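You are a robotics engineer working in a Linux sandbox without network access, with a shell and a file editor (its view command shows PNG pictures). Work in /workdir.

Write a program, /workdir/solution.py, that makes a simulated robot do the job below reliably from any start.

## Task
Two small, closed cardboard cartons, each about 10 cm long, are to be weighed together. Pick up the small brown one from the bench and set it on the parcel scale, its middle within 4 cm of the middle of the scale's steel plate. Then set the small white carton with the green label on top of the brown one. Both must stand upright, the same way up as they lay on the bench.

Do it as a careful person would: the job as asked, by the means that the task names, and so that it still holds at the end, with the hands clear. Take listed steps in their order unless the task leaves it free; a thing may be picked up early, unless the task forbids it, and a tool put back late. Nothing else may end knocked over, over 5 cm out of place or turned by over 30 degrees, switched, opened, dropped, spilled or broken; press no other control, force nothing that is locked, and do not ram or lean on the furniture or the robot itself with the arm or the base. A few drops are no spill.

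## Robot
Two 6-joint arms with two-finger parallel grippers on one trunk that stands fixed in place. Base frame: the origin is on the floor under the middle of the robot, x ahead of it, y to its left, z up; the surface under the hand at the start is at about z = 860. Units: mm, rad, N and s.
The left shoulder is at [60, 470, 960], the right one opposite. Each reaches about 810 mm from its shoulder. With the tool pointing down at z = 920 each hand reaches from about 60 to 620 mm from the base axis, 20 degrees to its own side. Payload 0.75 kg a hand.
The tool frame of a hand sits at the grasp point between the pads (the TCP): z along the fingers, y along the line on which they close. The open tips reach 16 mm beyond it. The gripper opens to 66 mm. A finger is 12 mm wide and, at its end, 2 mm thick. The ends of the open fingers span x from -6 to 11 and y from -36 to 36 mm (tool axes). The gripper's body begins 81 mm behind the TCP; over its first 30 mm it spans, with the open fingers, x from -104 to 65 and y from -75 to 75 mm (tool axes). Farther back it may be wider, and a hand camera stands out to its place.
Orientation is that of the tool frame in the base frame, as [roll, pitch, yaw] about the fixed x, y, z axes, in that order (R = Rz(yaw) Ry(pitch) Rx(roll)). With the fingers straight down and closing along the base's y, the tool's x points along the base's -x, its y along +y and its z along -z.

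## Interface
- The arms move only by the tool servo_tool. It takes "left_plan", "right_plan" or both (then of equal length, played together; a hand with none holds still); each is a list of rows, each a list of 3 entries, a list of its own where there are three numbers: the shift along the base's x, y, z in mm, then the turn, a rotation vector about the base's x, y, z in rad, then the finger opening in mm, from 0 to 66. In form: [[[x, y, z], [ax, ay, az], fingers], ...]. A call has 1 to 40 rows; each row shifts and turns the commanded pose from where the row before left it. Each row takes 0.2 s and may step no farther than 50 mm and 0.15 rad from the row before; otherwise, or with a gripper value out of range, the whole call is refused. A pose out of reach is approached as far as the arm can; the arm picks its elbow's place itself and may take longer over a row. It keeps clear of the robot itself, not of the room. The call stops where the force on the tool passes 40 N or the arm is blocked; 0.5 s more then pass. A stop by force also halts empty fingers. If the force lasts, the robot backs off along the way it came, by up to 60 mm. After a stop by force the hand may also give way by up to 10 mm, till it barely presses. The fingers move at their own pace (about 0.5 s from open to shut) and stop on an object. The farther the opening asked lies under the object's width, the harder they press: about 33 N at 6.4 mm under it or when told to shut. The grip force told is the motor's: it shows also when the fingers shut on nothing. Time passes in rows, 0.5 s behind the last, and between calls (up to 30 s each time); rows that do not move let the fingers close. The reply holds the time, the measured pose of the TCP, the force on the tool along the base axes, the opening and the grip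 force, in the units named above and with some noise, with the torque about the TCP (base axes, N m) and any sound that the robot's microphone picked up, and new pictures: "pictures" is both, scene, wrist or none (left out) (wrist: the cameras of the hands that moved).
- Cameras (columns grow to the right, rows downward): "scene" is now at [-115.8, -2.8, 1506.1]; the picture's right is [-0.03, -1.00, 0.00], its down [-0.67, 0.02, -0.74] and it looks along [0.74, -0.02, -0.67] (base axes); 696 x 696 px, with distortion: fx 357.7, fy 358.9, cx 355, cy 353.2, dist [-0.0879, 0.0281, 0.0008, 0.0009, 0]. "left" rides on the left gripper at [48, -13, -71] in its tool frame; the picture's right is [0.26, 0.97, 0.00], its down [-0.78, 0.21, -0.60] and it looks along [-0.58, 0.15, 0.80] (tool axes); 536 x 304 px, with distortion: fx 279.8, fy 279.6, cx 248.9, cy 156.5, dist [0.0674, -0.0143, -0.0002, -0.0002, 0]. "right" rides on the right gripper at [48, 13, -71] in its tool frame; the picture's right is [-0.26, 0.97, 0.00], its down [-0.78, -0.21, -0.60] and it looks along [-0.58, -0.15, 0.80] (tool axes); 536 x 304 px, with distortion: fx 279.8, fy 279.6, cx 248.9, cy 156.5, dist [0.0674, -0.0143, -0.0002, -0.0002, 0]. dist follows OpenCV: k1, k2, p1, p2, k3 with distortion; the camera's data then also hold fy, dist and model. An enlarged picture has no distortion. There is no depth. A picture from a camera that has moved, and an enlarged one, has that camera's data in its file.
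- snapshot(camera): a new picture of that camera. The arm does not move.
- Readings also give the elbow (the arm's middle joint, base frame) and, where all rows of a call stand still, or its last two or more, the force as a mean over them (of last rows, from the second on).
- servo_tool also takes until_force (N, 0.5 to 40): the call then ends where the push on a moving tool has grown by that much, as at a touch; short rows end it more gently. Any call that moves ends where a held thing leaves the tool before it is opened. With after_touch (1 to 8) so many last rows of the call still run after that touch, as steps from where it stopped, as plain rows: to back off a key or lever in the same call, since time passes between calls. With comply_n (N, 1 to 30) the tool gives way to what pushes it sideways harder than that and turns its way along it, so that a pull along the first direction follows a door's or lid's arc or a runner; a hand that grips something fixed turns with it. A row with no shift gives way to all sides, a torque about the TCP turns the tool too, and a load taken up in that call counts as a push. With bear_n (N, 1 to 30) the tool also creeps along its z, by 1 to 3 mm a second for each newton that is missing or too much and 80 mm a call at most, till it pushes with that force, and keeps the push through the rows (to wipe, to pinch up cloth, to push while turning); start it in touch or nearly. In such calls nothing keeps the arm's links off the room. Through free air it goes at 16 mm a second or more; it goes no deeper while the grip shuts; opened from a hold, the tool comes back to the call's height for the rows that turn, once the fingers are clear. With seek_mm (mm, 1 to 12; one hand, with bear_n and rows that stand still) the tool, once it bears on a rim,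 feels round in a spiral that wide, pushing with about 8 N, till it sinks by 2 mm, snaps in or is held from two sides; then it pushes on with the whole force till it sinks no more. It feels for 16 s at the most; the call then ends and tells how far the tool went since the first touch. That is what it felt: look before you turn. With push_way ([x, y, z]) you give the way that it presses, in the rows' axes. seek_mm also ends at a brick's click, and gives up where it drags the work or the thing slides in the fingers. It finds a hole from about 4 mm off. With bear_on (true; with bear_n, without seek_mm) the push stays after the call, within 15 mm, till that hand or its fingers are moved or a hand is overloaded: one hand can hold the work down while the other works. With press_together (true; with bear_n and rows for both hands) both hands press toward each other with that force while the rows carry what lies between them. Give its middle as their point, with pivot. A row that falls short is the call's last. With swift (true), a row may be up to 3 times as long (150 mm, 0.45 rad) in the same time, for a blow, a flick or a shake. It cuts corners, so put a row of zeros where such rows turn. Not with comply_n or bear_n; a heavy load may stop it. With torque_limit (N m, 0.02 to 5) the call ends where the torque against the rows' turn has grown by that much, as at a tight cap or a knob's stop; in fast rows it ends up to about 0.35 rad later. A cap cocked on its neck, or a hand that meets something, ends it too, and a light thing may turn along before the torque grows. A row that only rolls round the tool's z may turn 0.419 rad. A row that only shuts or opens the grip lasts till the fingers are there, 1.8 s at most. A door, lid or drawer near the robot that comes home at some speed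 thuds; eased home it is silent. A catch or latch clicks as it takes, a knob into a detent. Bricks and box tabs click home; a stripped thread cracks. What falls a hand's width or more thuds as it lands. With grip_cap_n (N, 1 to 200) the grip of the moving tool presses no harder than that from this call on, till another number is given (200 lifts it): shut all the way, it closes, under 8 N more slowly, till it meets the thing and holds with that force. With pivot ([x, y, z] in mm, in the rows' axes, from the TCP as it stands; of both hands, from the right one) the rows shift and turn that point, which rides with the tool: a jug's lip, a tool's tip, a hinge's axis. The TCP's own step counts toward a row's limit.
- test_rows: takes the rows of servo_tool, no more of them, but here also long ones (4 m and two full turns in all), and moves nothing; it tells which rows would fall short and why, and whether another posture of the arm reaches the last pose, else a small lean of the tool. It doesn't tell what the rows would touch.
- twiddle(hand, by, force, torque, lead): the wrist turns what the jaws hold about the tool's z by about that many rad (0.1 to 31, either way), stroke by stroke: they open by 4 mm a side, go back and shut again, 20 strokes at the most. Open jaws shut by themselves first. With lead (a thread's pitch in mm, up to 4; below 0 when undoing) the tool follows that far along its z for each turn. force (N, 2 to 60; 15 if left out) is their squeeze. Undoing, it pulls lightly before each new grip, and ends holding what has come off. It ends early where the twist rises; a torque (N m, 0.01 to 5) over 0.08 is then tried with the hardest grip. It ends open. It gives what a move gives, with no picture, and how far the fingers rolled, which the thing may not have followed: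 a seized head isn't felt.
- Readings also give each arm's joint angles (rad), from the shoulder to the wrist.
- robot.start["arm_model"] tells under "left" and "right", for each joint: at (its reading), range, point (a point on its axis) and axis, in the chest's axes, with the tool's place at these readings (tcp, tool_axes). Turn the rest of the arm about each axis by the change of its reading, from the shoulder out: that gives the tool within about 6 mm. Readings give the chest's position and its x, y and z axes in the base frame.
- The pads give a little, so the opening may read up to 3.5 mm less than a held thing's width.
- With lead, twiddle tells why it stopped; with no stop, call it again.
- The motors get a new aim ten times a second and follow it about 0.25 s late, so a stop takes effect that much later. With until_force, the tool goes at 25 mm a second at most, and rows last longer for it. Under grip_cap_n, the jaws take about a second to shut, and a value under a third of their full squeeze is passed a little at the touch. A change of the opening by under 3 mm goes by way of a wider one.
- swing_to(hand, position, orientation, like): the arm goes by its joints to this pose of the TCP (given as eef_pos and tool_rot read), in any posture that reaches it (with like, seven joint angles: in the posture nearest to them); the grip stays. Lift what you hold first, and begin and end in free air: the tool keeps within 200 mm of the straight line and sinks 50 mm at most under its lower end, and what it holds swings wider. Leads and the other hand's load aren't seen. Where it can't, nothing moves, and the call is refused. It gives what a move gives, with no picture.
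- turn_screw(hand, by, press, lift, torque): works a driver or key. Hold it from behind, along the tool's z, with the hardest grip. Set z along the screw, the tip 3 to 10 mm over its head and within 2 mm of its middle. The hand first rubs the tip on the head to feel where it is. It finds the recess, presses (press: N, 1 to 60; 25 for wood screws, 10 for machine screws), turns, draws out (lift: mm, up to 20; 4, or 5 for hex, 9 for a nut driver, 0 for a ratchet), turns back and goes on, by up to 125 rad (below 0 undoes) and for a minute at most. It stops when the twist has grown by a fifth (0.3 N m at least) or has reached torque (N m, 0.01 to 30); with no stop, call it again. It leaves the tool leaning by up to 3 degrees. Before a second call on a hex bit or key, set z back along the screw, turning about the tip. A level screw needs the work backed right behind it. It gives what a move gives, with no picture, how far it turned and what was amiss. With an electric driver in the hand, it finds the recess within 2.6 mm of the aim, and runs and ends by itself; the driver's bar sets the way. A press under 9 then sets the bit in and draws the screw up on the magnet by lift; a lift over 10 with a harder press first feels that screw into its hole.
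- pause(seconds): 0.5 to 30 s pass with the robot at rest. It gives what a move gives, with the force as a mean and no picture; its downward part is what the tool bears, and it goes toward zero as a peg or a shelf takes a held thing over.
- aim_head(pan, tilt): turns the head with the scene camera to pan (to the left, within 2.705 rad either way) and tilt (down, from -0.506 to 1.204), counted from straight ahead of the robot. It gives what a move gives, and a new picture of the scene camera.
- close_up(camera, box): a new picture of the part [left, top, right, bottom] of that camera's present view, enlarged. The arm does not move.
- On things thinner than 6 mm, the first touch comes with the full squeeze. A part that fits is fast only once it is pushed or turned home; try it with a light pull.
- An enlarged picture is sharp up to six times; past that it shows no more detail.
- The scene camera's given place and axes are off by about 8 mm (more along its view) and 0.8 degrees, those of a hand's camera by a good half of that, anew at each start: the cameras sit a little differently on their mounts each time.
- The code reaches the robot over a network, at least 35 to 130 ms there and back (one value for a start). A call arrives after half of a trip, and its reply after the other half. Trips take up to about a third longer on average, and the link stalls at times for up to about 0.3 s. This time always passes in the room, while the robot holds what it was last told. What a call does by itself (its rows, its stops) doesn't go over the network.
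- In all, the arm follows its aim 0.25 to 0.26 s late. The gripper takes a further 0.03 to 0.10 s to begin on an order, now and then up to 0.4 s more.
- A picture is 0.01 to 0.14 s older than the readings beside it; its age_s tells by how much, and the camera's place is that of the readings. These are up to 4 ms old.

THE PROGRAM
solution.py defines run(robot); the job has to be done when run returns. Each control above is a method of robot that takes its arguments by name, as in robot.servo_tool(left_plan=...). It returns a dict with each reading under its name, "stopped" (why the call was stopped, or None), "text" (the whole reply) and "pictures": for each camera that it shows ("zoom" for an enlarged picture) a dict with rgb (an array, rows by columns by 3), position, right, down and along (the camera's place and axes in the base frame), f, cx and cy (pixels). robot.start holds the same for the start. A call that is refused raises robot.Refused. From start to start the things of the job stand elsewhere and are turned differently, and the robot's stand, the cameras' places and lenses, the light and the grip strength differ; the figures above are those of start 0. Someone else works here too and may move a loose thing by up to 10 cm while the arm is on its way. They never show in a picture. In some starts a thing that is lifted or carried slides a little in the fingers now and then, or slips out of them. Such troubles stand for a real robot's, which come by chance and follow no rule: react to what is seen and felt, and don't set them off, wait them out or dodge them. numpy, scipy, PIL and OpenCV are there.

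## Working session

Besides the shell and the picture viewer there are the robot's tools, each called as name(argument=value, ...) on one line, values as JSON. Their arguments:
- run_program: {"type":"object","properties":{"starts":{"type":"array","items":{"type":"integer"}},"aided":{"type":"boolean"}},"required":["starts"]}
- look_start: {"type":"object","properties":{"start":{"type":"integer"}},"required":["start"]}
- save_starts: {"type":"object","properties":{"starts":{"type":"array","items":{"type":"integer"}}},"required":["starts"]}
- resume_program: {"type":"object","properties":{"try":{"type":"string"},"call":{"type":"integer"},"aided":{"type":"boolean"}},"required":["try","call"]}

Start 0 reads:
clock: 0.0
left_eef_pos: [292.9, 200.0, 1122.0]
left_tool_rot: [3.135, -0.005, 3.14]
left_contact_force: [0.6, 0.5, 0.8]
left_wrist_torque: [0.03, 0.04, 0.01]
left_finger_gap: 65.8
left_finger_force: 0.1
left_joint angles: [0.859, 0.017, 0.0, 1.34, 0.0, 1.792, 0.857]
left_elbow: [105.3, 422.7, 1260.3]
right_eef_pos: [285.4, -50.0, 1054.7]
right_tool_rot: [-3.129, -0.007, -3.14]
right_contact_force: [-0.1, -1.9, -0.4]
right_wrist_torque: [0.04, -0.02, 0.01]
right_finger_gap: 65.9
right_finger_force: 0.0
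right_joint angles: [1.079, 0.449, 0.0, 0.955, 0.0, 1.752, 1.075]
right_elbow: [147.1, -309.3, 1204.0]
chest position: [0.2, 0.1, 960.1]
chest axes: [[1.0, -0.0002, 0.0], [0.0002, 1.0, 0.0], [0.0, 0.0, 1.0]]
head pan, tilt: [-0.03, 0.737]
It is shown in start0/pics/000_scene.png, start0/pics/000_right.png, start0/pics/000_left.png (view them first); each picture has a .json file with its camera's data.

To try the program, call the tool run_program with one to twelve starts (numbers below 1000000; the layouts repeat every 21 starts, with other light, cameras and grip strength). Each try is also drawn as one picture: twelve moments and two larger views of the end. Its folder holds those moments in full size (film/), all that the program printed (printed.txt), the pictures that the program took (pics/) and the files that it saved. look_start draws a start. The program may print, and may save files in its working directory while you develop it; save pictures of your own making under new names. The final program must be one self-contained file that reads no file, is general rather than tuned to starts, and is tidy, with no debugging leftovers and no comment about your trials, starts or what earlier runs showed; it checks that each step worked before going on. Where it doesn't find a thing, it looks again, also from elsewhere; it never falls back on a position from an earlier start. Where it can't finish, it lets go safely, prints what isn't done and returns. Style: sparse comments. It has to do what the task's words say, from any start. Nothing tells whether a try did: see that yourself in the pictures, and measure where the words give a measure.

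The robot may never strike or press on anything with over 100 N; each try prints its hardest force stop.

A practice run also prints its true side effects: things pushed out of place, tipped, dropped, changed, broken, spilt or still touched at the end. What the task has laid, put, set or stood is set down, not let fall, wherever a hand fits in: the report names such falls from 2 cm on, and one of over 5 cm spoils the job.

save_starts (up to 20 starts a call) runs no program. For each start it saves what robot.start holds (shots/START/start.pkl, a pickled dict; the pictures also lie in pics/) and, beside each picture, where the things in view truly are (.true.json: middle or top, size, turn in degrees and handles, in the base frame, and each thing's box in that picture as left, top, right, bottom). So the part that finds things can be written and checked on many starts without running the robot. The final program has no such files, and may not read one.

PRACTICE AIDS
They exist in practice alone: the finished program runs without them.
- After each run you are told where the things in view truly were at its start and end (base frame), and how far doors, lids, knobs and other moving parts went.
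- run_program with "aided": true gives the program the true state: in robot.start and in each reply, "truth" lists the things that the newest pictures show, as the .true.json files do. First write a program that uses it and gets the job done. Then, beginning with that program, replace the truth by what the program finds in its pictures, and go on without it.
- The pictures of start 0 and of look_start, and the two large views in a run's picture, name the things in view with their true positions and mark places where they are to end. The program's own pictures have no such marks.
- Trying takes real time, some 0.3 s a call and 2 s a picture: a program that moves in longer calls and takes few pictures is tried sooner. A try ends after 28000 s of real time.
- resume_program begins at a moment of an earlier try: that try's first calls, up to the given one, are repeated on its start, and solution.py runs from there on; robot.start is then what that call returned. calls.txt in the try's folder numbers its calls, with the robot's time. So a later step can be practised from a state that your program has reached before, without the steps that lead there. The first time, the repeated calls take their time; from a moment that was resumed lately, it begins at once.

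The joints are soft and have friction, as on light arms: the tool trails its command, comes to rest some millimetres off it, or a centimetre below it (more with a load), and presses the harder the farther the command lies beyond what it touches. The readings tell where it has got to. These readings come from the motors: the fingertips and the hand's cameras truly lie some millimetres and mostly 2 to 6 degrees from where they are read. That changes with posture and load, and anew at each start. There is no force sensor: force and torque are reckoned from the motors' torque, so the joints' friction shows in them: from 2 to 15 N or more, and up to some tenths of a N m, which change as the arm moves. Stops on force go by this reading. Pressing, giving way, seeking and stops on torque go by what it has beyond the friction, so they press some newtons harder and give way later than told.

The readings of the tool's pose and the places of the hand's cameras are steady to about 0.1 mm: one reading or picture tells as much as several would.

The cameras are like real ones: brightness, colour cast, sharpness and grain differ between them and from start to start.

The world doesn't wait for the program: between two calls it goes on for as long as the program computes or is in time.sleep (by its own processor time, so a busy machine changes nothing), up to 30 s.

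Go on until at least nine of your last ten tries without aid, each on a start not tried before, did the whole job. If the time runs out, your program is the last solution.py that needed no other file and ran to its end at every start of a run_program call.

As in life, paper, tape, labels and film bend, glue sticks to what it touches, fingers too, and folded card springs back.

```bash
cd /workdir; ls -laR . | head -50; cat start0/pics/*.json; nproc; free -g; python -c "import cv2, scipy, numpy; print(cv2.__version__, scipy.__version__, numpy.__version__)"
```

```text
.:
total 16
drwxr-xr-x  4 agent agent 4096 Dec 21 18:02 .
drwxr-xr-x 22 root  root  4096 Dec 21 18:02 ..
drwxr-xr-x  2 agent agent 4096 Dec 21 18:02 pics
drwxr-xr-x  3 agent agent 4096 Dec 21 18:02 start0

./pics:
total 8
drwxr-xr-x 2 agent agent 4096 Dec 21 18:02 .
drwxr-xr-x 4 agent agent 4096 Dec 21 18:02 ..

./start0:
total 12
drwxr-xr-x 3 agent agent 4096 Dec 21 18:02 .
drwxr-xr-x 4 agent agent 4096 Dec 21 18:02 ..
drwxr-xr-x 2 agent agent 4096 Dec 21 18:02 pics

./start0/pics:
total 960
drwxr-xr-x 2 agent agent   4096 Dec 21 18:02 .
drwxr-xr-x 3 agent agent   4096 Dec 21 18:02 ..
-rw-r--r-- 1 agent agent    271 Jan  1  1970 000_left.json
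-rw-r--r-- 1 agent agent 191067 Jan  1  1970 000_left.png
-rw-r--r-- 1 agent agent    275 Jan  1  1970 000_right.json
-rw-r--r-- 1 agent agent 186545 Jan  1  1970 000_right.png
-rw-r--r-- 1 agent agent    274 Jan  1  1970 000_scene.json
-rw-r--r-- 1 agent agent 578065 Jan  1  1970 000_scene.png
{"position": [244.7, 186.6, 1193.9], "right": [-0.2548, 0.967, 0.0089], "down": [0.7797, 0.2, 0.5933], "along": [0.5719, 0.1582, -0.805], "f": 279.8, "cx": 248.9, "cy": 156.5, "fy": 279.6, "dist": [0.0674, -0.0143, -0.0002, -0.0002, 0], "model": "radial", "age_s": 0.037}{"position": [237.2, -35.5, 1125.6], "right": [0.2543, 0.967, -0.0134], "down": [0.7806, -0.1971, 0.5931], "along": [0.5709, -0.1613, -0.805], "f": 279.8, "cx": 248.9, "cy": 156.5, "fy": 279.6, "dist": [0.0674, -0.0143, -0.0002, -0.0002, 0], "model": "radial", "age_s": 0.05}{"position": [-115.8, -2.8, 1506.1], "right": [-0.0307, -0.9995, 0.0], "down": [-0.671, 0.0206, -0.7412], "along": [0.7408, -0.0228, -0.6713], "f": 357.7, "cx": 355.0, "cy": 353.2, "fy": 358.9, "dist": [-0.0879, 0.0281, 0.0008, 0.0009, 0], "model": "radial", "age_s": 0.044}2
               total        used        free      shared  buff/cache   available
Mem:               3           0           3           0           0           3
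Swap:              0           0           0
4.12.0 1.16.1 2.3.5
```

View /workdir/start0/pics/000_scene.png

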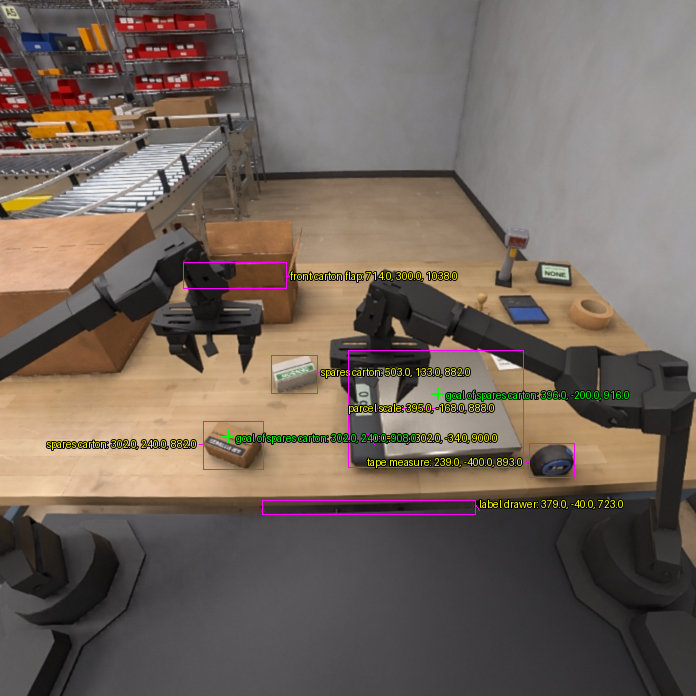

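View /workdir/start0/pics/000_right.png

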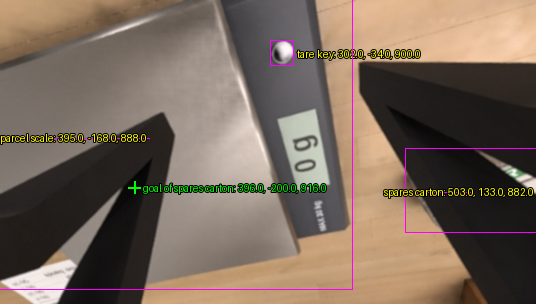

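View /workdir/start0/pics/000_left.png

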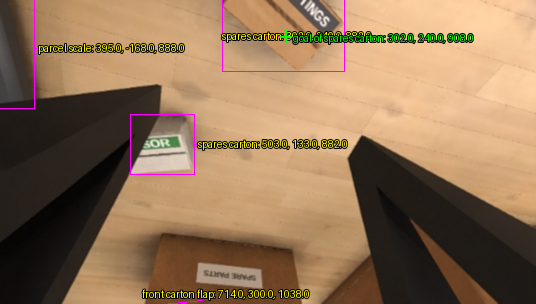

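save_starts(starts=[0,1,2,3,4,5,6,7,8,9,10,11,12,13,14,15,16,17,18,19])

```text
shots/0: start.pkl, pics/000_scene.true.json, pics/000_right.true.json, pics/000_left.true.json
shots/1: start.pkl, pics/000_scene.true.json, pics/000_right.true.json, pics/000_left.true.json
shots/2: start.pkl, pics/000_scene.true.json, pics/000_right.true.json, pics/000_left.true.json
shots/3: start.pkl, pics/000_scene.true.json, pics/000_right.true.json, pics/000_left.true.json
shots/4: start.pkl, pics/000_scene.true.json, pics/000_right.true.json, pics/000_left.true.json
shots/5: start.pkl, pics/000_scene.true.json, pics/000_right.true.json, pics/000_left.true.json
shots/6: start.pkl, pics/000_scene.true.json, pics/000_right.true.json, pics/000_left.true.json
shots/7: start.pkl, pics/000_scene.true.json, pics/000_right.true.json, pics/000_left.true.json
shots/8: start.pkl, pics/000_scene.true.json, pics/000_right.true.json, pics/000_left.true.json
shots/9: start.pkl, pics/000_scene.true.json, pics/000_right.true.json, pics/000_left.true.json
shots/10: start.pkl, pics/000_scene.true.json, pics/000_right.true.json, pics/000_left.true.json
shots/11: start.pkl, pics/000_scene.true.json, pics/000_right.true.json, pics/000_left.true.json
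shots/12: start.pkl, pics/000_scene.true.json, pics/000_right.true.json, pics/000_left.true.json
shots/13: start.pkl, pics/000_scene.true.json, pics/000_right.true.json, pics/000_left.true.json
shots/14: start.pkl, pics/000_scene.true.json, pics/000_right.true.json, pics/000_left.true.json
shots/15: start.pkl, pics/000_scene.true.json, pics/000_right.true.json, pics/000_left.true.json
shots/16: start.pkl, pics/000_scene.true.json, pics/000_right.true.json, pics/000_left.true.json
shots/17: start.pkl, pics/000_scene.true.json, pics/000_right.true.json, pics/000_left.true.json
shots/18: start.pkl, pics/000_scene.true.json, pics/000_right.true.json, pics/000_left.true.json
shots/19: start.pkl, pics/000_scene.true.json, pics/000_right.true.json, pics/000_left.true.json
```

```bash
cd /workdir; ls -R shots | head -40; ls pics | head
```

```text
shots:
0
1
10
11
12
13
14
15
16
17
18
19
2
3
4
5
6
7
8
9

shots/0:
pics
start.pkl

shots/0/pics:
000_left.json
000_left.png
000_left.true.json
000_right.json
000_right.png
000_right.true.json
000_scene.json
000_scene.png
000_scene.true.json

shots/1:
pics
start.pkl
```

save_starts(starts=[20,21,22,23,24,25,26,27,28,29,30,31,32,33,34,35,36,37,38,39])

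```text
shots/20: start.pkl, pics/000_scene.true.json, pics/000_right.true.json, pics/000_left.true.json
shots/21: start.pkl, pics/000_scene.true.json, pics/000_right.true.json, pics/000_left.true.json
shots/22: start.pkl, pics/000_scene.true.json, pics/000_right.true.json, pics/000_left.true.json
shots/23: start.pkl, pics/000_scene.true.json, pics/000_right.true.json, pics/000_left.true.json
shots/24: start.pkl, pics/000_scene.true.json, pics/000_right.true.json, pics/000_left.true.json
shots/25: start.pkl, pics/000_scene.true.json, pics/000_right.true.json, pics/000_left.true.json
shots/26: start.pkl, pics/000_scene.true.json, pics/000_right.true.json, pics/000_left.true.json
shots/27: start.pkl, pics/000_scene.true.json, pics/000_right.true.json, pics/000_left.true.json
shots/28: start.pkl, pics/000_scene.true.json, pics/000_right.true.json, pics/000_left.true.json
shots/29: start.pkl, pics/000_scene.true.json, pics/000_right.true.json, pics/000_left.true.json
shots/30: start.pkl, pics/000_scene.true.json, pics/000_right.true.json, pics/000_left.true.json
shots/31: start.pkl, pics/000_scene.true.json, pics/000_right.true.json, pics/000_left.true.json
shots/32: start.pkl, pics/000_scene.true.json, pics/000_right.true.json, pics/000_left.true.json
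shots/33: start.pkl, pics/000_scene.true.json, pics/000_right.true.json, pics/000_left.true.json
shots/34: start.pkl, pics/000_scene.true.json, pics/000_right.true.json, pics/000_left.true.json
shots/35: start.pkl, pics/000_scene.true.json, pics/000_right.true.json, pics/000_left.true.json
shots/36: start.pkl, pics/000_scene.true.json, pics/000_right.true.json, pics/000_left.true.json
shots/37: start.pkl, pics/000_scene.true.json, pics/000_right.true.json, pics/000_left.true.json
shots/38: start.pkl, pics/000_scene.true.json, pics/000_right.true.json, pics/000_left.true.json
shots/39: start.pkl, pics/000_scene.true.json, pics/000_right.true.json, pics/000_left.true.json
```

```bash
cd /workdir; cat shots/0/pics/000_scene.true.json; echo; python -c "
import pickle
s=pickle.load(open('shots/0/start.pkl','rb'))
for k,v in s.items():
    if k=='pictures':
        for c,p in v.items(): print(c,{a:(b.shape if a=='rgb' else b) for a,b in p.items()})
    else: print(repr(k),v)
"
```

```text
{"time_s": 0.0, "things": [{"name": "spares carton", "centre": [302.0, 240.0, 882.0], "size": [100.0, 60.0, 45.0], "yaw": 68.0, "tilt": 0, "foot_top_z": [860.0, 905.0], "box": [203, 421, 263, 469]}, {"name": "parcel scale", "top": [396.0, -200.0, 916.0], "size": [270.0, 250.0], "yaw": -179.0}, {"name": "spares carton", "centre": [503.0, 133.0, 882.0], "size": [100.0, 60.0, 45.0], "yaw": 111.0, "tilt": 0, "foot_top_z": [860.0, 905.0], "box": [271, 355, 317, 393]}, {"name": "tare key", "centre": [302.0, -34.0, 900.0], "handles": [[302.0, -34.0, 901.0]], "moves": "slides", "axis": [0.0, 0.0, -1.0], "now": -0.0, "shut_open": [0.0, 2.0], "box": [361, 434, 370, 441]}, {"name": "parcel scale", "centre": [395.0, -168.0, 888.0], "size": [290.0, 335.0, 56.0], "yaw": -179.0, "tilt": 0, "foot_top_z": [860.0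, 916.0], "box": [348, 350, 523, 467]}, {"name": "label drawer", "centre": [379.0, -40.0, 723.0], "handles": [[191.0, -40.0, 735.0]], "moves": "slides", "axis": [-1.0, 0.0, 0.0], "now": 0.0, "shut_open": [0.0, 360.0], "box": [262, 500, 475, 514]}, {"name": "tape measure", "centre": [239.0, -400.0, 893.0], "size": [72.0, 32.0, 67.0], "yaw": -90.0, "tilt": 1, "foot_top_z": [860.0, 927.0], "box": [529, 443, 574, 477]}, {"name": "front carton flap", "centre": [714.0, 300.0, 1038.0], "handles": [[701.0, 300.0, 1071.0]], "moves": "turns", "axis": [0.0, -1.0, 0.0], "pivot": [732.0, 300.0, 993.0], "now": 112.0, "shut_open": [0.0, 112.0], "box": [183, 262, 286, 288]}]}
'stopped' None
'text' clock: 0.0
left_eef_pos: [292.9, 200.0, 1122.0]
left_tool_rot: [3.135, -0.005, 3.14]
left_contact_force: [0.6, 0.5, 0.8]
left_wrist_torque: [0.03, 0.04, 0.01]
left_finger_gap: 65.8
left_finger_force: 0.1
left_joint angles: [0.859, 0.017, 0.0, 1.34, 0.0, 1.792, 0.857]
left_elbow: [105.3, 422.7, 1260.3]
right_eef_pos: [285.4, -50.0, 1054.7]
right_tool_rot: [-3.129, -0.007, -3.14]
right_contact_force: [-0.1, -1.9, -0.4]
right_wrist_torque: [0.04, -0.02, 0.01]
right_finger_gap: 65.9
right_finger_force: 0.0
right_joint angles: [1.079, 0.449, 0.0, 0.955, 0.0, 1.752, 1.075]
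right_elbow: [147.1, -309.3, 1204.0]
chest position: [0.2, 0.1, 960.1]
chest axes: [[1.0, -0.0002, 0.0], [0.0002, 1.0, 0.0], [0.0, 0.0, 1.0]]
head pan, tilt: [-0.03, 0.737]
'clock' 0.0
'left_eef_pos' [292.9, 200.0, 1122.0]
'left_tool_rot' [3.135, -0.005, 3.14]
'left_contact_force' [0.6, 0.5, 0.8]
'left_wrist_torque' [0.03, 0.04, 0.01]
'left_finger_gap' 65.8
'left_finger_force' 0.1
'left_joint angles' [0.859, 0.017, 0.0, 1.34, 0.0, 1.792, 0.857]
'left_elbow' [105.3, 422.7, 1260.3]
'right_eef_pos' [285.4, -50.0, 1054.7]
'right_tool_rot' [-3.129, -0.007, -3.14]
'right_contact_force' [-0.1, -1.9, -0.4]
'right_wrist_torque' [0.04, -0.02, 0.01]
'right_finger_gap' 65.9
'right_finger_force' 0.0
'right_joint angles' [1.079, 0.449, 0.0, 0.955, 0.0, 1.752, 1.075]
'right_elbow' [147.1, -309.3, 1204.0]
'chest position' [0.2, 0.1, 960.1]
'chest axes' [[1.0, -0.0002, 0.0], [0.0002, 1.0, 0.0], [0.0, 0.0, 1.0]]
'head pan, tilt' [-0.03, 0.737]
scene {'position': array([-115.8,   -2.8, 1506.1]), 'right': array([-0.0307, -0.9995,  0.    ]), 'down': array([-0.671 ,  0.0206, -0.7412]), 'along': array([ 0.7408, -0.0228, -0.6713]), 'f': 357.7, 'cx': 355.0, 'cy': 353.2, 'fy': 358.9, 'dist': array([-0.0879,  0.0281,  0.0008,  0.0009,  0.    ]), 'model': 'radial', 'age_s': 0.044, 'rgb': (696, 696, 3)}
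right {'position': array([ 237.2,  -35.5, 1125.6]), 'right': array([ 0.2543,  0.967 , -0.0134]), 'down': array([ 0.7806, -0.1971,  0.5931]), 'along': array([ 0.5709, -0.1613, -0.805 ]), 'f': 279.8, 'cx': 248.9, 'cy': 156.5, 'fy': 279.6, 'dist': array([ 0.0674, -0.0143, -0.0002, -0.0002,  0.    ]), 'model': 'radial', 'age_s': 0.05, 'rgb': (304, 536, 3)}
left {'position': array([ 244.7,  186.6, 1193.9]), 'right': array([-0.2548,  0.967 ,  0.0089]), 'down': array([0.7797, 0.2   , 0.5933]), 'along': array([ 0.5719,  0.1582, -0.805 ]), 'f': 279.8, 'cx': 248.9, 'cy': 156.5, 'fy': 279.6, 'dist': array([ 0.0674, -0.0143, -0.0002, -0.0002,  0.    ]), 'model': 'radial', 'age_s': 0.037, 'rgb': (304, 536, 3)}
'arm_model' {'left': {'at': [0.85923, 0.01815, 0.0, 1.34076, 0.00035, 1.79193, 0.85731], 'range': [[-3.05433, 3.05433], [-1.81514, 1.22173], [0.0, 0.0], [0.03491, 3.10669], [-3.05433, 3.05433], [-1.8326, 2.19911], [-3.05433, 3.05433]], 'point': [[60.0, 470.0, -48.0], [60.0, 470.0, 0.0], [60.0, 470.0, 0.0], [102.4, 420.8, 298.9], [230.1, 272.7, 340.9], [294.0, 198.7, 362.0], [293.3, 199.4, 257.2]], 'axis': [[0.0, 0.0, -1.0], [0.7573, 0.653, 0.0], [0.0, 0.0, 0.0], [0.7573, 0.653, 0.0], [-0.6384, 0.7404, -0.2103], [0.7574, 0.653, -0.0003], [0.0063, -0.0068, 1.0]], 'slides': [False, False, False, False, False, False, False], 'tcp': [292.8, 200.0, 162.2], 'tool_axes': [[-1.0, 0.0011, 0.0056], [0.0012, 1.0, 0.0068], [-0.0055, 0.0068, -1.0]]}, 'right': {'at': [1.07792, 0.44872, 0.0, 0.9547, 0.00052, 1.75266, 1.07547], 'range': [[-3.05433, 3.05433], [-1.81514, 1.22173], [0.0, 0.0], [0.03491, 3.10669], [-3.05433, 3.05433], [-1.8326, 2.19911], [-3.05433, 3.05433]], 'point': [[60.0, -470.0, -48.1], [60.0, -470.0, 0.0], [60.0, -470.0, 0.0], [147.0, -308.1, 244.5], [240.3, -134.3, 277.8], [286.9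, -47.5, 294.5], [286.2, -48.8, 189.7]], 'axis': [[0.0, 0.0, 1.0], [-0.881, 0.4732, 0.0], [0.0, 0.0, 0.0], [-0.881, 0.4732, 0.0], [0.4665, 0.8686, 0.1667], [-0.881, 0.4731, 0.0006], [-0.0073, -0.0124, -0.9999]], 'slides': [False, False, False, False, False, False, False], 'tcp': [285.5, -50.0, 94.7], 'tool_axes': [[-1.0, -0.0018, 0.0065], [-0.0019, 0.9999, -0.0124], [-0.0065, -0.0124, -0.9999]]}}
```

```bash
cd /workdir; mkdir -p work; cat > work/a1.py <<'E'
import pickle, json, numpy as np, cv2
ims=[]
for i in range(40):
    s=pickle.load(open(f'shots/{i}/start.pkl','rb'))
    t=json.load(open(f'shots/{i}/pics/000_scene.true.json'))
    print('==',i,s['left_eef_pos'],s['right_eef_pos'],s['head pan, tilt'],s['pictures']['scene']['position'],s['pictures']['scene']['f'],s['chest position'])
    if i<23:
      for th in t['things']:
        if th['name'] in('label drawer',): continue
        print('    ',th['name'],th.get('centre',th.get('top')),th.get('size'),th.get('yaw'))
    ims.append(s['pictures']['scene']['rgb'][200:560,:,::-1])
for k in range(4):
    g=ims[k*6:k*6+6]
    cv2.imwrite(f'work/m{k}.png',np.vstack([np.hstack(g[j*2:j*2+2]) for j in range(3)]))
E
python work/a1.py
```

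```text
== 0 [292.9, 200.0, 1122.0] [285.4, -50.0, 1054.7] [-0.03, 0.737] [-115.8   -2.8 1506.1] 357.7 [0.2, 0.1, 960.1]
     spares carton [302.0, 240.0, 882.0] [100.0, 60.0, 45.0] 68.0
     parcel scale [396.0, -200.0, 916.0] [270.0, 250.0] -179.0
     spares carton [503.0, 133.0, 882.0] [100.0, 60.0, 45.0] 111.0
     tare key [302.0, -34.0, 900.0] None None
     parcel scale [395.0, -168.0, 888.0] [290.0, 335.0, 56.0] -179.0
     tape measure [239.0, -400.0, 893.0] [72.0, 32.0, 67.0] -90.0
     front carton flap [714.0, 300.0, 1038.0] None None
== 1 [353.9, 224.2, 1057.0] [327.0, -136.6, 1056.4] [-0.042, 0.866] [-122.9   -3.5 1494.7] 371.0 [-0.0, -0.0, 960.3]
     spares carton [454.0, 119.0, 882.0] [100.0, 60.0, 45.0] -34.0
     parcel scale [630.0, -175.0, 916.0] [270.0, 250.0] -178.0
     spares carton [681.0, 149.0, 882.0] [100.0, 60.0, 45.0] 12.0
     tare key [536.0, -9.0, 900.0] None None
     tape measure [450.0, -404.0, 893.0] [72.0, 32.0, 67.0] -90.0
     parcel scale [629.0, -143.0, 888.0] [290.0, 335.0, 56.0] -178.0
     front carton flap [764.0, 250.0, 1038.0] None None
== 2 [335.2, 250.2, 1101.1] [277.6, -82.3, 1055.6] [-0.122, 0.878] [-124.2  -10.1 1493.7] 309.3 [-0.0, 0.1, 959.9]
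     spares carton [421.0, 112.0, 882.0] [100.0, 60.0, 45.0] -9.0
     parcel scale [543.0, -92.0, 916.0] [270.0, 250.0] -90.0
     spares carton [700.0, 173.0, 882.0] [100.0, 60.0, 45.0] -168.0
     tare key [375.0, -182.0, 900.0] None None
     parcel scale [510.0, -92.0, 888.0] [290.0, 335.0, 56.0] -90.0
     tape measure [400.0, -361.0, 893.0] [72.0, 32.0, 67.0] -90.0
     front carton flap [714.0, 400.0, 1038.0] None None
== 3 [266.0, 115.7, 1092.5] [332.3, -122.8, 1056.4] [-0.122, 0.747] [-116.9  -11.1 1505.1] 369.4 [-0.1, -0.0, 960.0]
     spares carton [383.0, 126.0, 882.0] [100.0, 60.0, 45.0] 65.0
     parcel scale [540.0, -150.0, 916.0] [270.0, 250.0] -90.0
     spares carton [646.0, 99.0, 882.0] [100.0, 60.0, 45.0] 128.0
     tare key [372.0, -240.0, 900.0] None None
     parcel scale [507.0, -150.0, 888.0] [290.0, 335.0, 56.0] -90.0
     tape measure [400.0, -400.0, 893.0] [72.0, 32.0, 67.0] -90.0
== 4 [371.3, 328.1, 1083.4] [281.3, -70.7, 1054.7] [0.059, 0.822] [-120.4    5.1 1498.4] 300.2 [-0.0, -0.0, 960.1]
     spares carton [312.0, 224.0, 882.0] [100.0, 60.0, 45.0] 140.0
     parcel scale [440.0, -188.0, 916.0] [270.0, 250.0] 88.0
     spares carton [434.0, 115.0, 882.0] [100.0, 60.0, 45.0] 115.0
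     parcel scale [472.0, -189.0, 888.0] [290.0, 335.0, 56.0] 88.0
     front carton flap [714.0, 300.0, 1038.0] None None
     tape measure [295.0, -400.0, 893.0] [72.0, 32.0, 67.0] -90.0
     tare key [611.0, -104.0, 900.0] None None
== 5 [312.9, 166.4, 1056.4] [284.0, -58.2, 1055.6] [-0.023, 0.871] [-123.2   -1.9 1494.2] 293.9 [0.0, 0.0, 959.8]
     spares carton [456.0, 58.0, 882.0] [100.0, 60.0, 45.0] 177.0
     parcel scale [400.0, -140.0, 916.0] [270.0, 250.0] 88.0
     spares carton [556.0, 220.0, 882.0] [100.0, 60.0, 45.0] 37.0
     parcel scale [432.0, -141.0, 888.0] [290.0, 335.0, 56.0] 88.0
     tare key [571.0, -55.0, 900.0] None None
     tape measure [337.0, -400.0, 893.0] [72.0, 32.0, 67.0] -90.0
     front carton flap [714.0, 300.0, 1038.0] None None
== 6 [329.6, 326.9, 1091.7] [290.3, -7.3, 1054.4] [0.145, 0.833] [-121.7   12.5 1497.6] 376.0 [0.1, 0.0, 960.0]
     spares carton [371.0, 272.0, 882.0] [100.0, 60.0, 45.0] 94.0
     parcel scale [524.0, -117.0, 916.0] [270.0, 250.0] -95.0
     spares carton [622.0, 250.0, 882.0] [100.0, 60.0, 45.0] -92.0
     tare key [349.0, -192.0, 900.0] None None
     parcel scale [492.0, -114.0, 888.0] [290.0, 335.0, 56.0] -95.0
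     front carton flap [714.0, 350.0, 1038.0] None None
     tape measure [357.0, -350.0, 893.0] [72.0, 32.0, 67.0] -90.0
== 7 [260.1, 128.7, 1107.4] [266.9, -114.4, 1096.3] [-0.106, 0.894] [-125.    -8.7 1492.4] 378.2 [0.0, -0.1, 960.0]
     spares carton [347.0, 74.0, 882.0] [100.0, 60.0, 45.0] 161.0
     parcel scale [457.0, -196.0, 916.0] [270.0, 250.0] 83.0
     spares carton [529.0, 177.0, 882.0] [100.0, 60.0, 45.0] 153.0
     parcel scale [489.0, -200.0, 888.0] [290.0, 335.0, 56.0] 83.0
     tape measure [368.0, -450.0, 893.0] [72.0, 32.0, 67.0] -90.0
     tare key [635.0, -126.0, 900.0] None None
== 8 [293.7, 197.9, 1124.6] [289.0, -21.9, 1055.0] [0.155, 0.766] [-118.4   13.9 1503.3] 376.4 [0.0, -0.0, 960.0]
     spares carton [295.0, 217.0, 882.0] [100.0, 60.0, 45.0] 38.0
     parcel scale [466.0, -94.0, 916.0] [270.0, 250.0] -90.0
     spares carton [571.0, 104.0, 882.0] [100.0, 60.0, 45.0] 6.0
     tare key [297.0, -183.0, 900.0] None None
     parcel scale [433.0, -94.0, 888.0] [290.0, 335.0, 56.0] -90.0
     tape measure [352.0, -400.0, 893.0] [72.0, 32.0, 67.0] -90.0
     front carton flap [714.0, 300.0, 1038.0] None None
== 9 [426.1, 402.0, 1056.6] [290.0, -3.2, 1053.7] [0.124, 0.613] [-111.1   11.9 1517.7] 293.1 [0.2, -0.1, 960.0]
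     spares carton [405.0, 266.0, 882.0] [100.0, 60.0, 45.0] -89.0
     parcel scale [561.0, -76.0, 916.0] [270.0, 250.0] -95.0
     spares carton [611.0, 305.0, 882.0] [100.0, 60.0, 45.0] -21.0
     tare key [386.0, -151.0, 900.0] None None
     parcel scale [529.0, -73.0, 888.0] [290.0, 335.0, 56.0] -95.0
     front carton flap [714.0, 300.0, 1038.0] None None
     tape measure [400.0, -321.0, 893.0] [72.0, 32.0, 67.0] -90.0
     left carton flap [830.0, 451.0, 1031.0] None None
     packing carton [830.0, 300.0, 925.0] [270.0, 200.0, 130.0] -90.0
== 10 [344.7, 316.5, 1126.7] [289.5, -13.9, 1054.0] [-0.03, 0.848] [-121.8   -2.5 1496.2] 367.5 [-0.0, -0.1, 960.1]
     spares carton [327.0, 252.0, 882.0] [100.0, 60.0, 45.0] -5.0
     parcel scale [485.0, -161.0, 916.0] [270.0, 250.0] -170.0
     spares carton [492.0, 127.0, 882.0] [100.0, 60.0, 45.0] -19.0
     tare key [368.0, -10.0, 900.0] None None
     parcel scale [479.0, -129.0, 888.0] [290.0, 335.0, 56.0] -170.0
     tape measure [273.0, -350.0, 893.0] [72.0, 32.0, 67.0] -90.0
     front carton flap [764.0, 350.0, 1038.0] None None
== 11 [289.4, 205.0, 1150.3] [285.3, -51.3, 1055.2] [0.087, 0.939] [-127.7    7.  1488.7] 392.5 [-0.0, -0.1, 960.0]
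     spares carton [443.0, 187.0, 882.0] [100.0, 60.0, 45.0] -161.0
     parcel scale [601.0, -73.0, 916.0] [270.0, 250.0] 2.0
     spares carton [571.0, 127.0, 882.0] [100.0, 60.0, 45.0] 176.0
     tape measure [400.0, -338.0, 893.0] [72.0, 32.0, 67.0] -90.0
     parcel scale [602.0, -106.0, 888.0] [290.0, 335.0, 56.0] 2.0
     front carton flap [714.0, 300.0, 1038.0] None None
== 12 [321.0, 150.3, 1055.8] [274.4, -93.5, 1055.1] [-0.075, 0.745] [-116.5   -6.9 1505.3] 357.4 [0.0, -0.2, 960.1]
     spares carton [296.0, 57.0, 882.0] [100.0, 60.0, 45.0] -27.0
     parcel scale [416.0, -171.0, 916.0] [270.0, 250.0] 83.0
     spares carton [545.0, 189.0, 882.0] [100.0, 60.0, 45.0] 124.0
     parcel scale [448.0, -175.0, 888.0] [290.0, 335.0, 56.0] 83.0
     tape measure [306.0, -400.0, 893.0] [72.0, 32.0, 67.0] -90.0
     tare key [594.0, -102.0, 900.0] None None
== 13 [294.7, 297.5, 1161.8] [288.2, -31.7, 1081.3] [0.075, 0.934] [-127.4    6.  1489.1] 394.9 [0.1, -0.0, 960.1]
     spares carton [399.0, 224.0, 882.0] [100.0, 60.0, 45.0] 111.0
     parcel scale [480.0, -67.0, 916.0] [270.0, 250.0] 77.0
     spares carton [600.0, 223.0, 882.0] [100.0, 60.0, 45.0] -41.0
     parcel scale [512.0, -74.0, 888.0] [290.0, 335.0, 56.0] 77.0
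     tape measure [400.0, -349.0, 893.0] [72.0, 32.0, 67.0] -90.0
     tare key [664.0, -16.0, 900.0] None None
     front carton flap [714.0, 300.0, 1038.0] None None
== 14 [359.5, 214.0, 1056.3] [280.6, -73.3, 1084.4] [-0.148, 0.935] [-128.1  -11.7 1488.9] 380.0 [-0.0, 0.1, 959.9]
     spares carton [256.0, 118.0, 882.0] [100.0, 60.0, 45.0] -140.0
     parcel scale [498.0, -131.0, 916.0] [270.0, 250.0] -88.0
     spares carton [595.0, 197.0, 882.0] [100.0, 60.0, 45.0] -37.0
     tare key [334.0, -227.0, 900.0] None None
     parcel scale [465.0, -132.0, 888.0] [290.0, 335.0, 56.0] -88.0
     tape measure [334.0, -350.0, 893.0] [72.0, 32.0, 67.0] -90.0
     front carton flap [714.0, 350.0, 1038.0] None None
== 15 [271.8, 227.6, 1152.3] [287.8, -37.8, 1054.5] [-0.063, 0.717] [-115.1   -5.7 1507.8] 338.5 [-0.0, -0.0, 959.6]
     spares carton [376.0, 201.0, 882.0] [100.0, 60.0, 45.0] -48.0
     parcel scale [552.0, -127.0, 916.0] [270.0, 250.0] -174.0
     spares carton [555.0, 201.0, 882.0] [100.0, 60.0, 45.0] 91.0
     tare key [445.0, 30.0, 900.0] None None
     parcel scale [549.0, -95.0, 888.0] [290.0, 335.0, 56.0] -174.0
     tape measure [400.0, -337.0, 893.0] [72.0, 32.0, 67.0] -90.0
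== 16 [294.7, 297.0, 1150.3] [290.2, -8.4, 1054.1] [0.124, 0.822] [-121.    10.6 1498.4] 306.5 [0.0, -0.0, 959.9]
     spares carton [244.0, 182.0, 882.0] [100.0, 60.0, 45.0] -125.0
     parcel scale [397.0, -113.0, 916.0] [270.0, 250.0] -94.0
     spares carton [423.0, 269.0, 882.0] [100.0, 60.0, 45.0] 177.0
     parcel scale [365.0, -110.0, 888.0] [290.0, 335.0, 56.0] -94.0
     tare key [222.0, -189.0, 900.0] None None
     tape measure [275.0, -350.0, 893.0] [72.0, 32.0, 67.0] -90.0
     front carton flap [714.0, 350.0, 1038.0] None None
== 17 [287.4, 754.0, 1042.3] [284.1, -56.9, 1055.0] [0.019, 0.646] [-111.8    1.9 1514.5] 310.6 [-0.1, 0.0, 959.9]
     spares carton [492.0, 190.0, 882.0] [100.0, 60.0, 45.0] -2.0
     parcel scale [504.0, -169.0, 916.0] [270.0, 250.0] 101.0
     spares carton [497.0, 82.0, 882.0] [100.0, 60.0, 45.0] 65.0
     parcel scale [536.0, -163.0, 888.0] [290.0, 335.0, 56.0] 101.0
     tare key [652.0, -49.0, 900.0] None None
     tape measure [400.0, -437.0, 893.0] [72.0, 32.0, 67.0] -90.0
== 18 [334.5, 333.1, 1096.1] [287.5, -39.8, 1055.4] [0.148, 0.904] [-126.2   12.1 1491.4] 326.6 [0.1, -0.0, 960.1]
     spares carton [423.0, 241.0, 882.0] [100.0, 60.0, 45.0] -58.0
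     parcel scale [487.0, -38.0, 916.0] [270.0, 250.0] 80.0
     spares carton [630.0, 205.0, 882.0] [100.0, 60.0, 45.0] -154.0
     parcel scale [519.0, -44.0, 888.0] [290.0, 335.0, 56.0] 80.0
     front carton flap [714.0, 350.0, 1038.0] None None
     tape measure [464.0, -350.0, 893.0] [72.0, 32.0, 67.0] -90.0
     tare key [668.0, 22.0, 900.0] None None
== 19 [403.3, 386.1, 1101.5] [289.8, -4.0, 1054.2] [-0.017, 0.703] [-1.142e+02 -1.500e+00  1.509e+03] 314.5 [-0.0, -0.0, 960.0]
     spares carton [346.0, 273.0, 882.0] [100.0, 60.0, 45.0] -176.0
     parcel scale [552.0, -124.0, 916.0] [270.0, 250.0] 80.0
     spares carton [548.0, 203.0, 882.0] [100.0, 60.0, 45.0] 109.0
     front carton flap [714.0, 300.0, 1038.0] None None
     parcel scale [584.0, -130.0, 888.0] [290.0, 335.0, 56.0] 80.0
     left carton flap [830.0, 451.0, 1031.0] None None
== 20 [351.7, 226.3, 1056.1] [284.2, -55.9, 1055.2] [0.093, 0.883] [-124.3    7.7 1493.1] 332.0 [0.1, -0.0, 960.0]
     spares carton [304.0, 155.0, 882.0] [100.0, 60.0, 45.0] 36.0
     parcel scale [493.0, -134.0, 916.0] [270.0, 250.0] 94.0
     spares carton [565.0, 252.0, 882.0] [100.0, 60.0, 45.0] -94.0
     parcel scale [525.0, -131.0, 888.0] [290.0, 335.0, 56.0] 94.0
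     tape measure [400.0, -354.0, 893.0] [72.0, 32.0, 67.0] -90.0
     front carton flap [714.0, 300.0, 1038.0] None None
     tare key [654.0, -32.0, 900.0] None None
== 21 [289.1, 205.2, 1149.2] [287.3, -38.9, 1054.6] [-0.103, 0.934] [-127.6   -8.2 1489. ] 308.7 [0.1, -0.0, 960.0]
     spares carton [302.0, 240.0, 882.0] [100.0, 60.0, 45.0] 68.0
     parcel scale [396.0, -200.0, 916.0] [270.0, 250.0] -179.0
     spares carton [503.0, 133.0, 882.0] [100.0, 60.0, 45.0] 111.0
     tare key [302.0, -34.0, 900.0] None None
     parcel scale [395.0, -168.0, 888.0] [290.0, 335.0, 56.0] -179.0
     tape measure [239.0, -400.0, 893.0] [72.0, 32.0, 67.0] -90.0
     front carton flap [714.0, 300.0, 1038.0] None None
== 22 [305.1, 181.3, 1109.6] [274.9, -91.7, 1056.1] [-0.033, 0.742] [-116.1   -3.  1505.6] 302.3 [0.1, 0.0, 959.9]
     spares carton [454.0, 119.0, 882.0] [100.0, 60.0, 45.0] -34.0
     parcel scale [630.0, -175.0, 916.0] [270.0, 250.0] -178.0
     spares carton [681.0, 149.0, 882.0] [100.0, 60.0, 45.0] 12.0
     tare key [536.0, -9.0, 900.0] None None
     tape measure [450.0, -404.0, 893.0] [72.0, 32.0, 67.0] -90.0
     parcel scale [629.0, -143.0, 888.0] [290.0, 335.0, 56.0] -178.0
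== 23 [290.3, 202.9, 1131.7] [278.5, -79.1, 1055.2] [0.056, 0.913] [-125.9    4.5 1490.7] 315.2 [0.0, -0.0, 960.1]
== 24 [355.7, 220.0, 1056.8] [331.1, -125.5, 1055.7] [-0.182, 0.761] [-118.5  -16.2 1503.9] 302.8 [0.0, 0.1, 960.0]
== 25 [301.8, 186.1, 1126.2] [286.3, -44.5, 1054.9] [-0.016, 0.824] [-1.2050e+02 -1.3000e+00  1.4982e+03] 392.9 [0.1, -0.0, 959.9]
== 26 [346.6, 234.8, 1077.2] [333.2, -119.7, 1055.8] [0.075, 0.805] [-119.5    6.6 1500. ] 334.4 [-0.0, 0.0, 959.9]
== 27 [304.0, 288.0, 1137.4] [290.1, -6.4, 1054.5] [0.04, 0.853] [-122.2    3.4 1495.7] 326.0 [-0.1, 0.2, 960.3]
== 28 [353.6, 224.3, 1056.6] [273.0, -98.3, 1109.7] [-0.07, 0.948] [-128.3   -5.5 1487.9] 351.0 [-0.0, 0.0, 960.0]
== 29 [286.2, 208.4, 1138.3] [284.2, -54.8, 1055.3] [-0.01, 0.773] [-1.1770e+02 -9.0000e-01  1.5027e+03] 335.8 [-0.1, 0.1, 960.0]
== 30 [325.5, 263.2, 1120.5] [395.9, -470.7, 1036.3] [-0.075, 0.731] [-115.7   -6.8 1506.5] 288.4 [-0.1, 0.0, 960.0]
== 31 [344.6, 315.3, 1080.5] [289.5, -14.7, 1054.0] [0.014, 0.74] [-1.1590e+02  1.3000e+00  1.5058e+03] 381.4 [0.1, 0.0, 960.1]
== 32 [359.0, 214.8, 1056.8] [284.9, -53.6, 1083.2] [0.079, 0.925] [-126.8    6.4 1489.8] 359.7 [0.0, 0.0, 959.9]
== 33 [306.0, 179.1, 1087.7] [279.1, -77.9, 1054.9] [-0.215, 0.787] [-120.4  -18.8 1501.5] 311.6 [-0.0, -0.0, 959.8]
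== 34 [398.3, 373.4, 1056.7] [288.8, -26.7, 1054.7] [0.014, 0.867] [-1.2300e+02  1.3000e+00  1.4945e+03] 308.8 [0.0, 0.1, 960.2]
== 35 [375.1, 251.7, 1081.1] [286.7, -43.4, 1088.1] [-0.021, 0.979] [-130.2   -1.6 1485.5] 363.9 [-0.0, -0.2, 960.1]
== 36 [290.0, 203.8, 1148.1] [282.1, -66.7, 1055.2] [0.08, 0.887] [-124.3    6.7 1493. ] 340.1 [-0.1, 0.0, 960.0]
== 37 [280.0, 311.1, 1184.3] [288.5, -28.9, 1054.3] [-0.021, 0.764] [-117.3   -1.8 1503.4] 318.9 [0.2, -0.1, 960.1]
== 38 [287.9, 754.2, 1042.4] [275.5, -90.3, 1055.1] [-0.19, 0.686] [-115.1  -17.7 1510.7] 341.1 [0.2, 0.0, 960.1]
== 39 [400.8, 388.8, 1104.9] [289.2, -21.6, 1055.2] [0.141, 0.696] [-114.9   13.1 1509.6] 388.9 [0.1, 0.1, 959.9]
```

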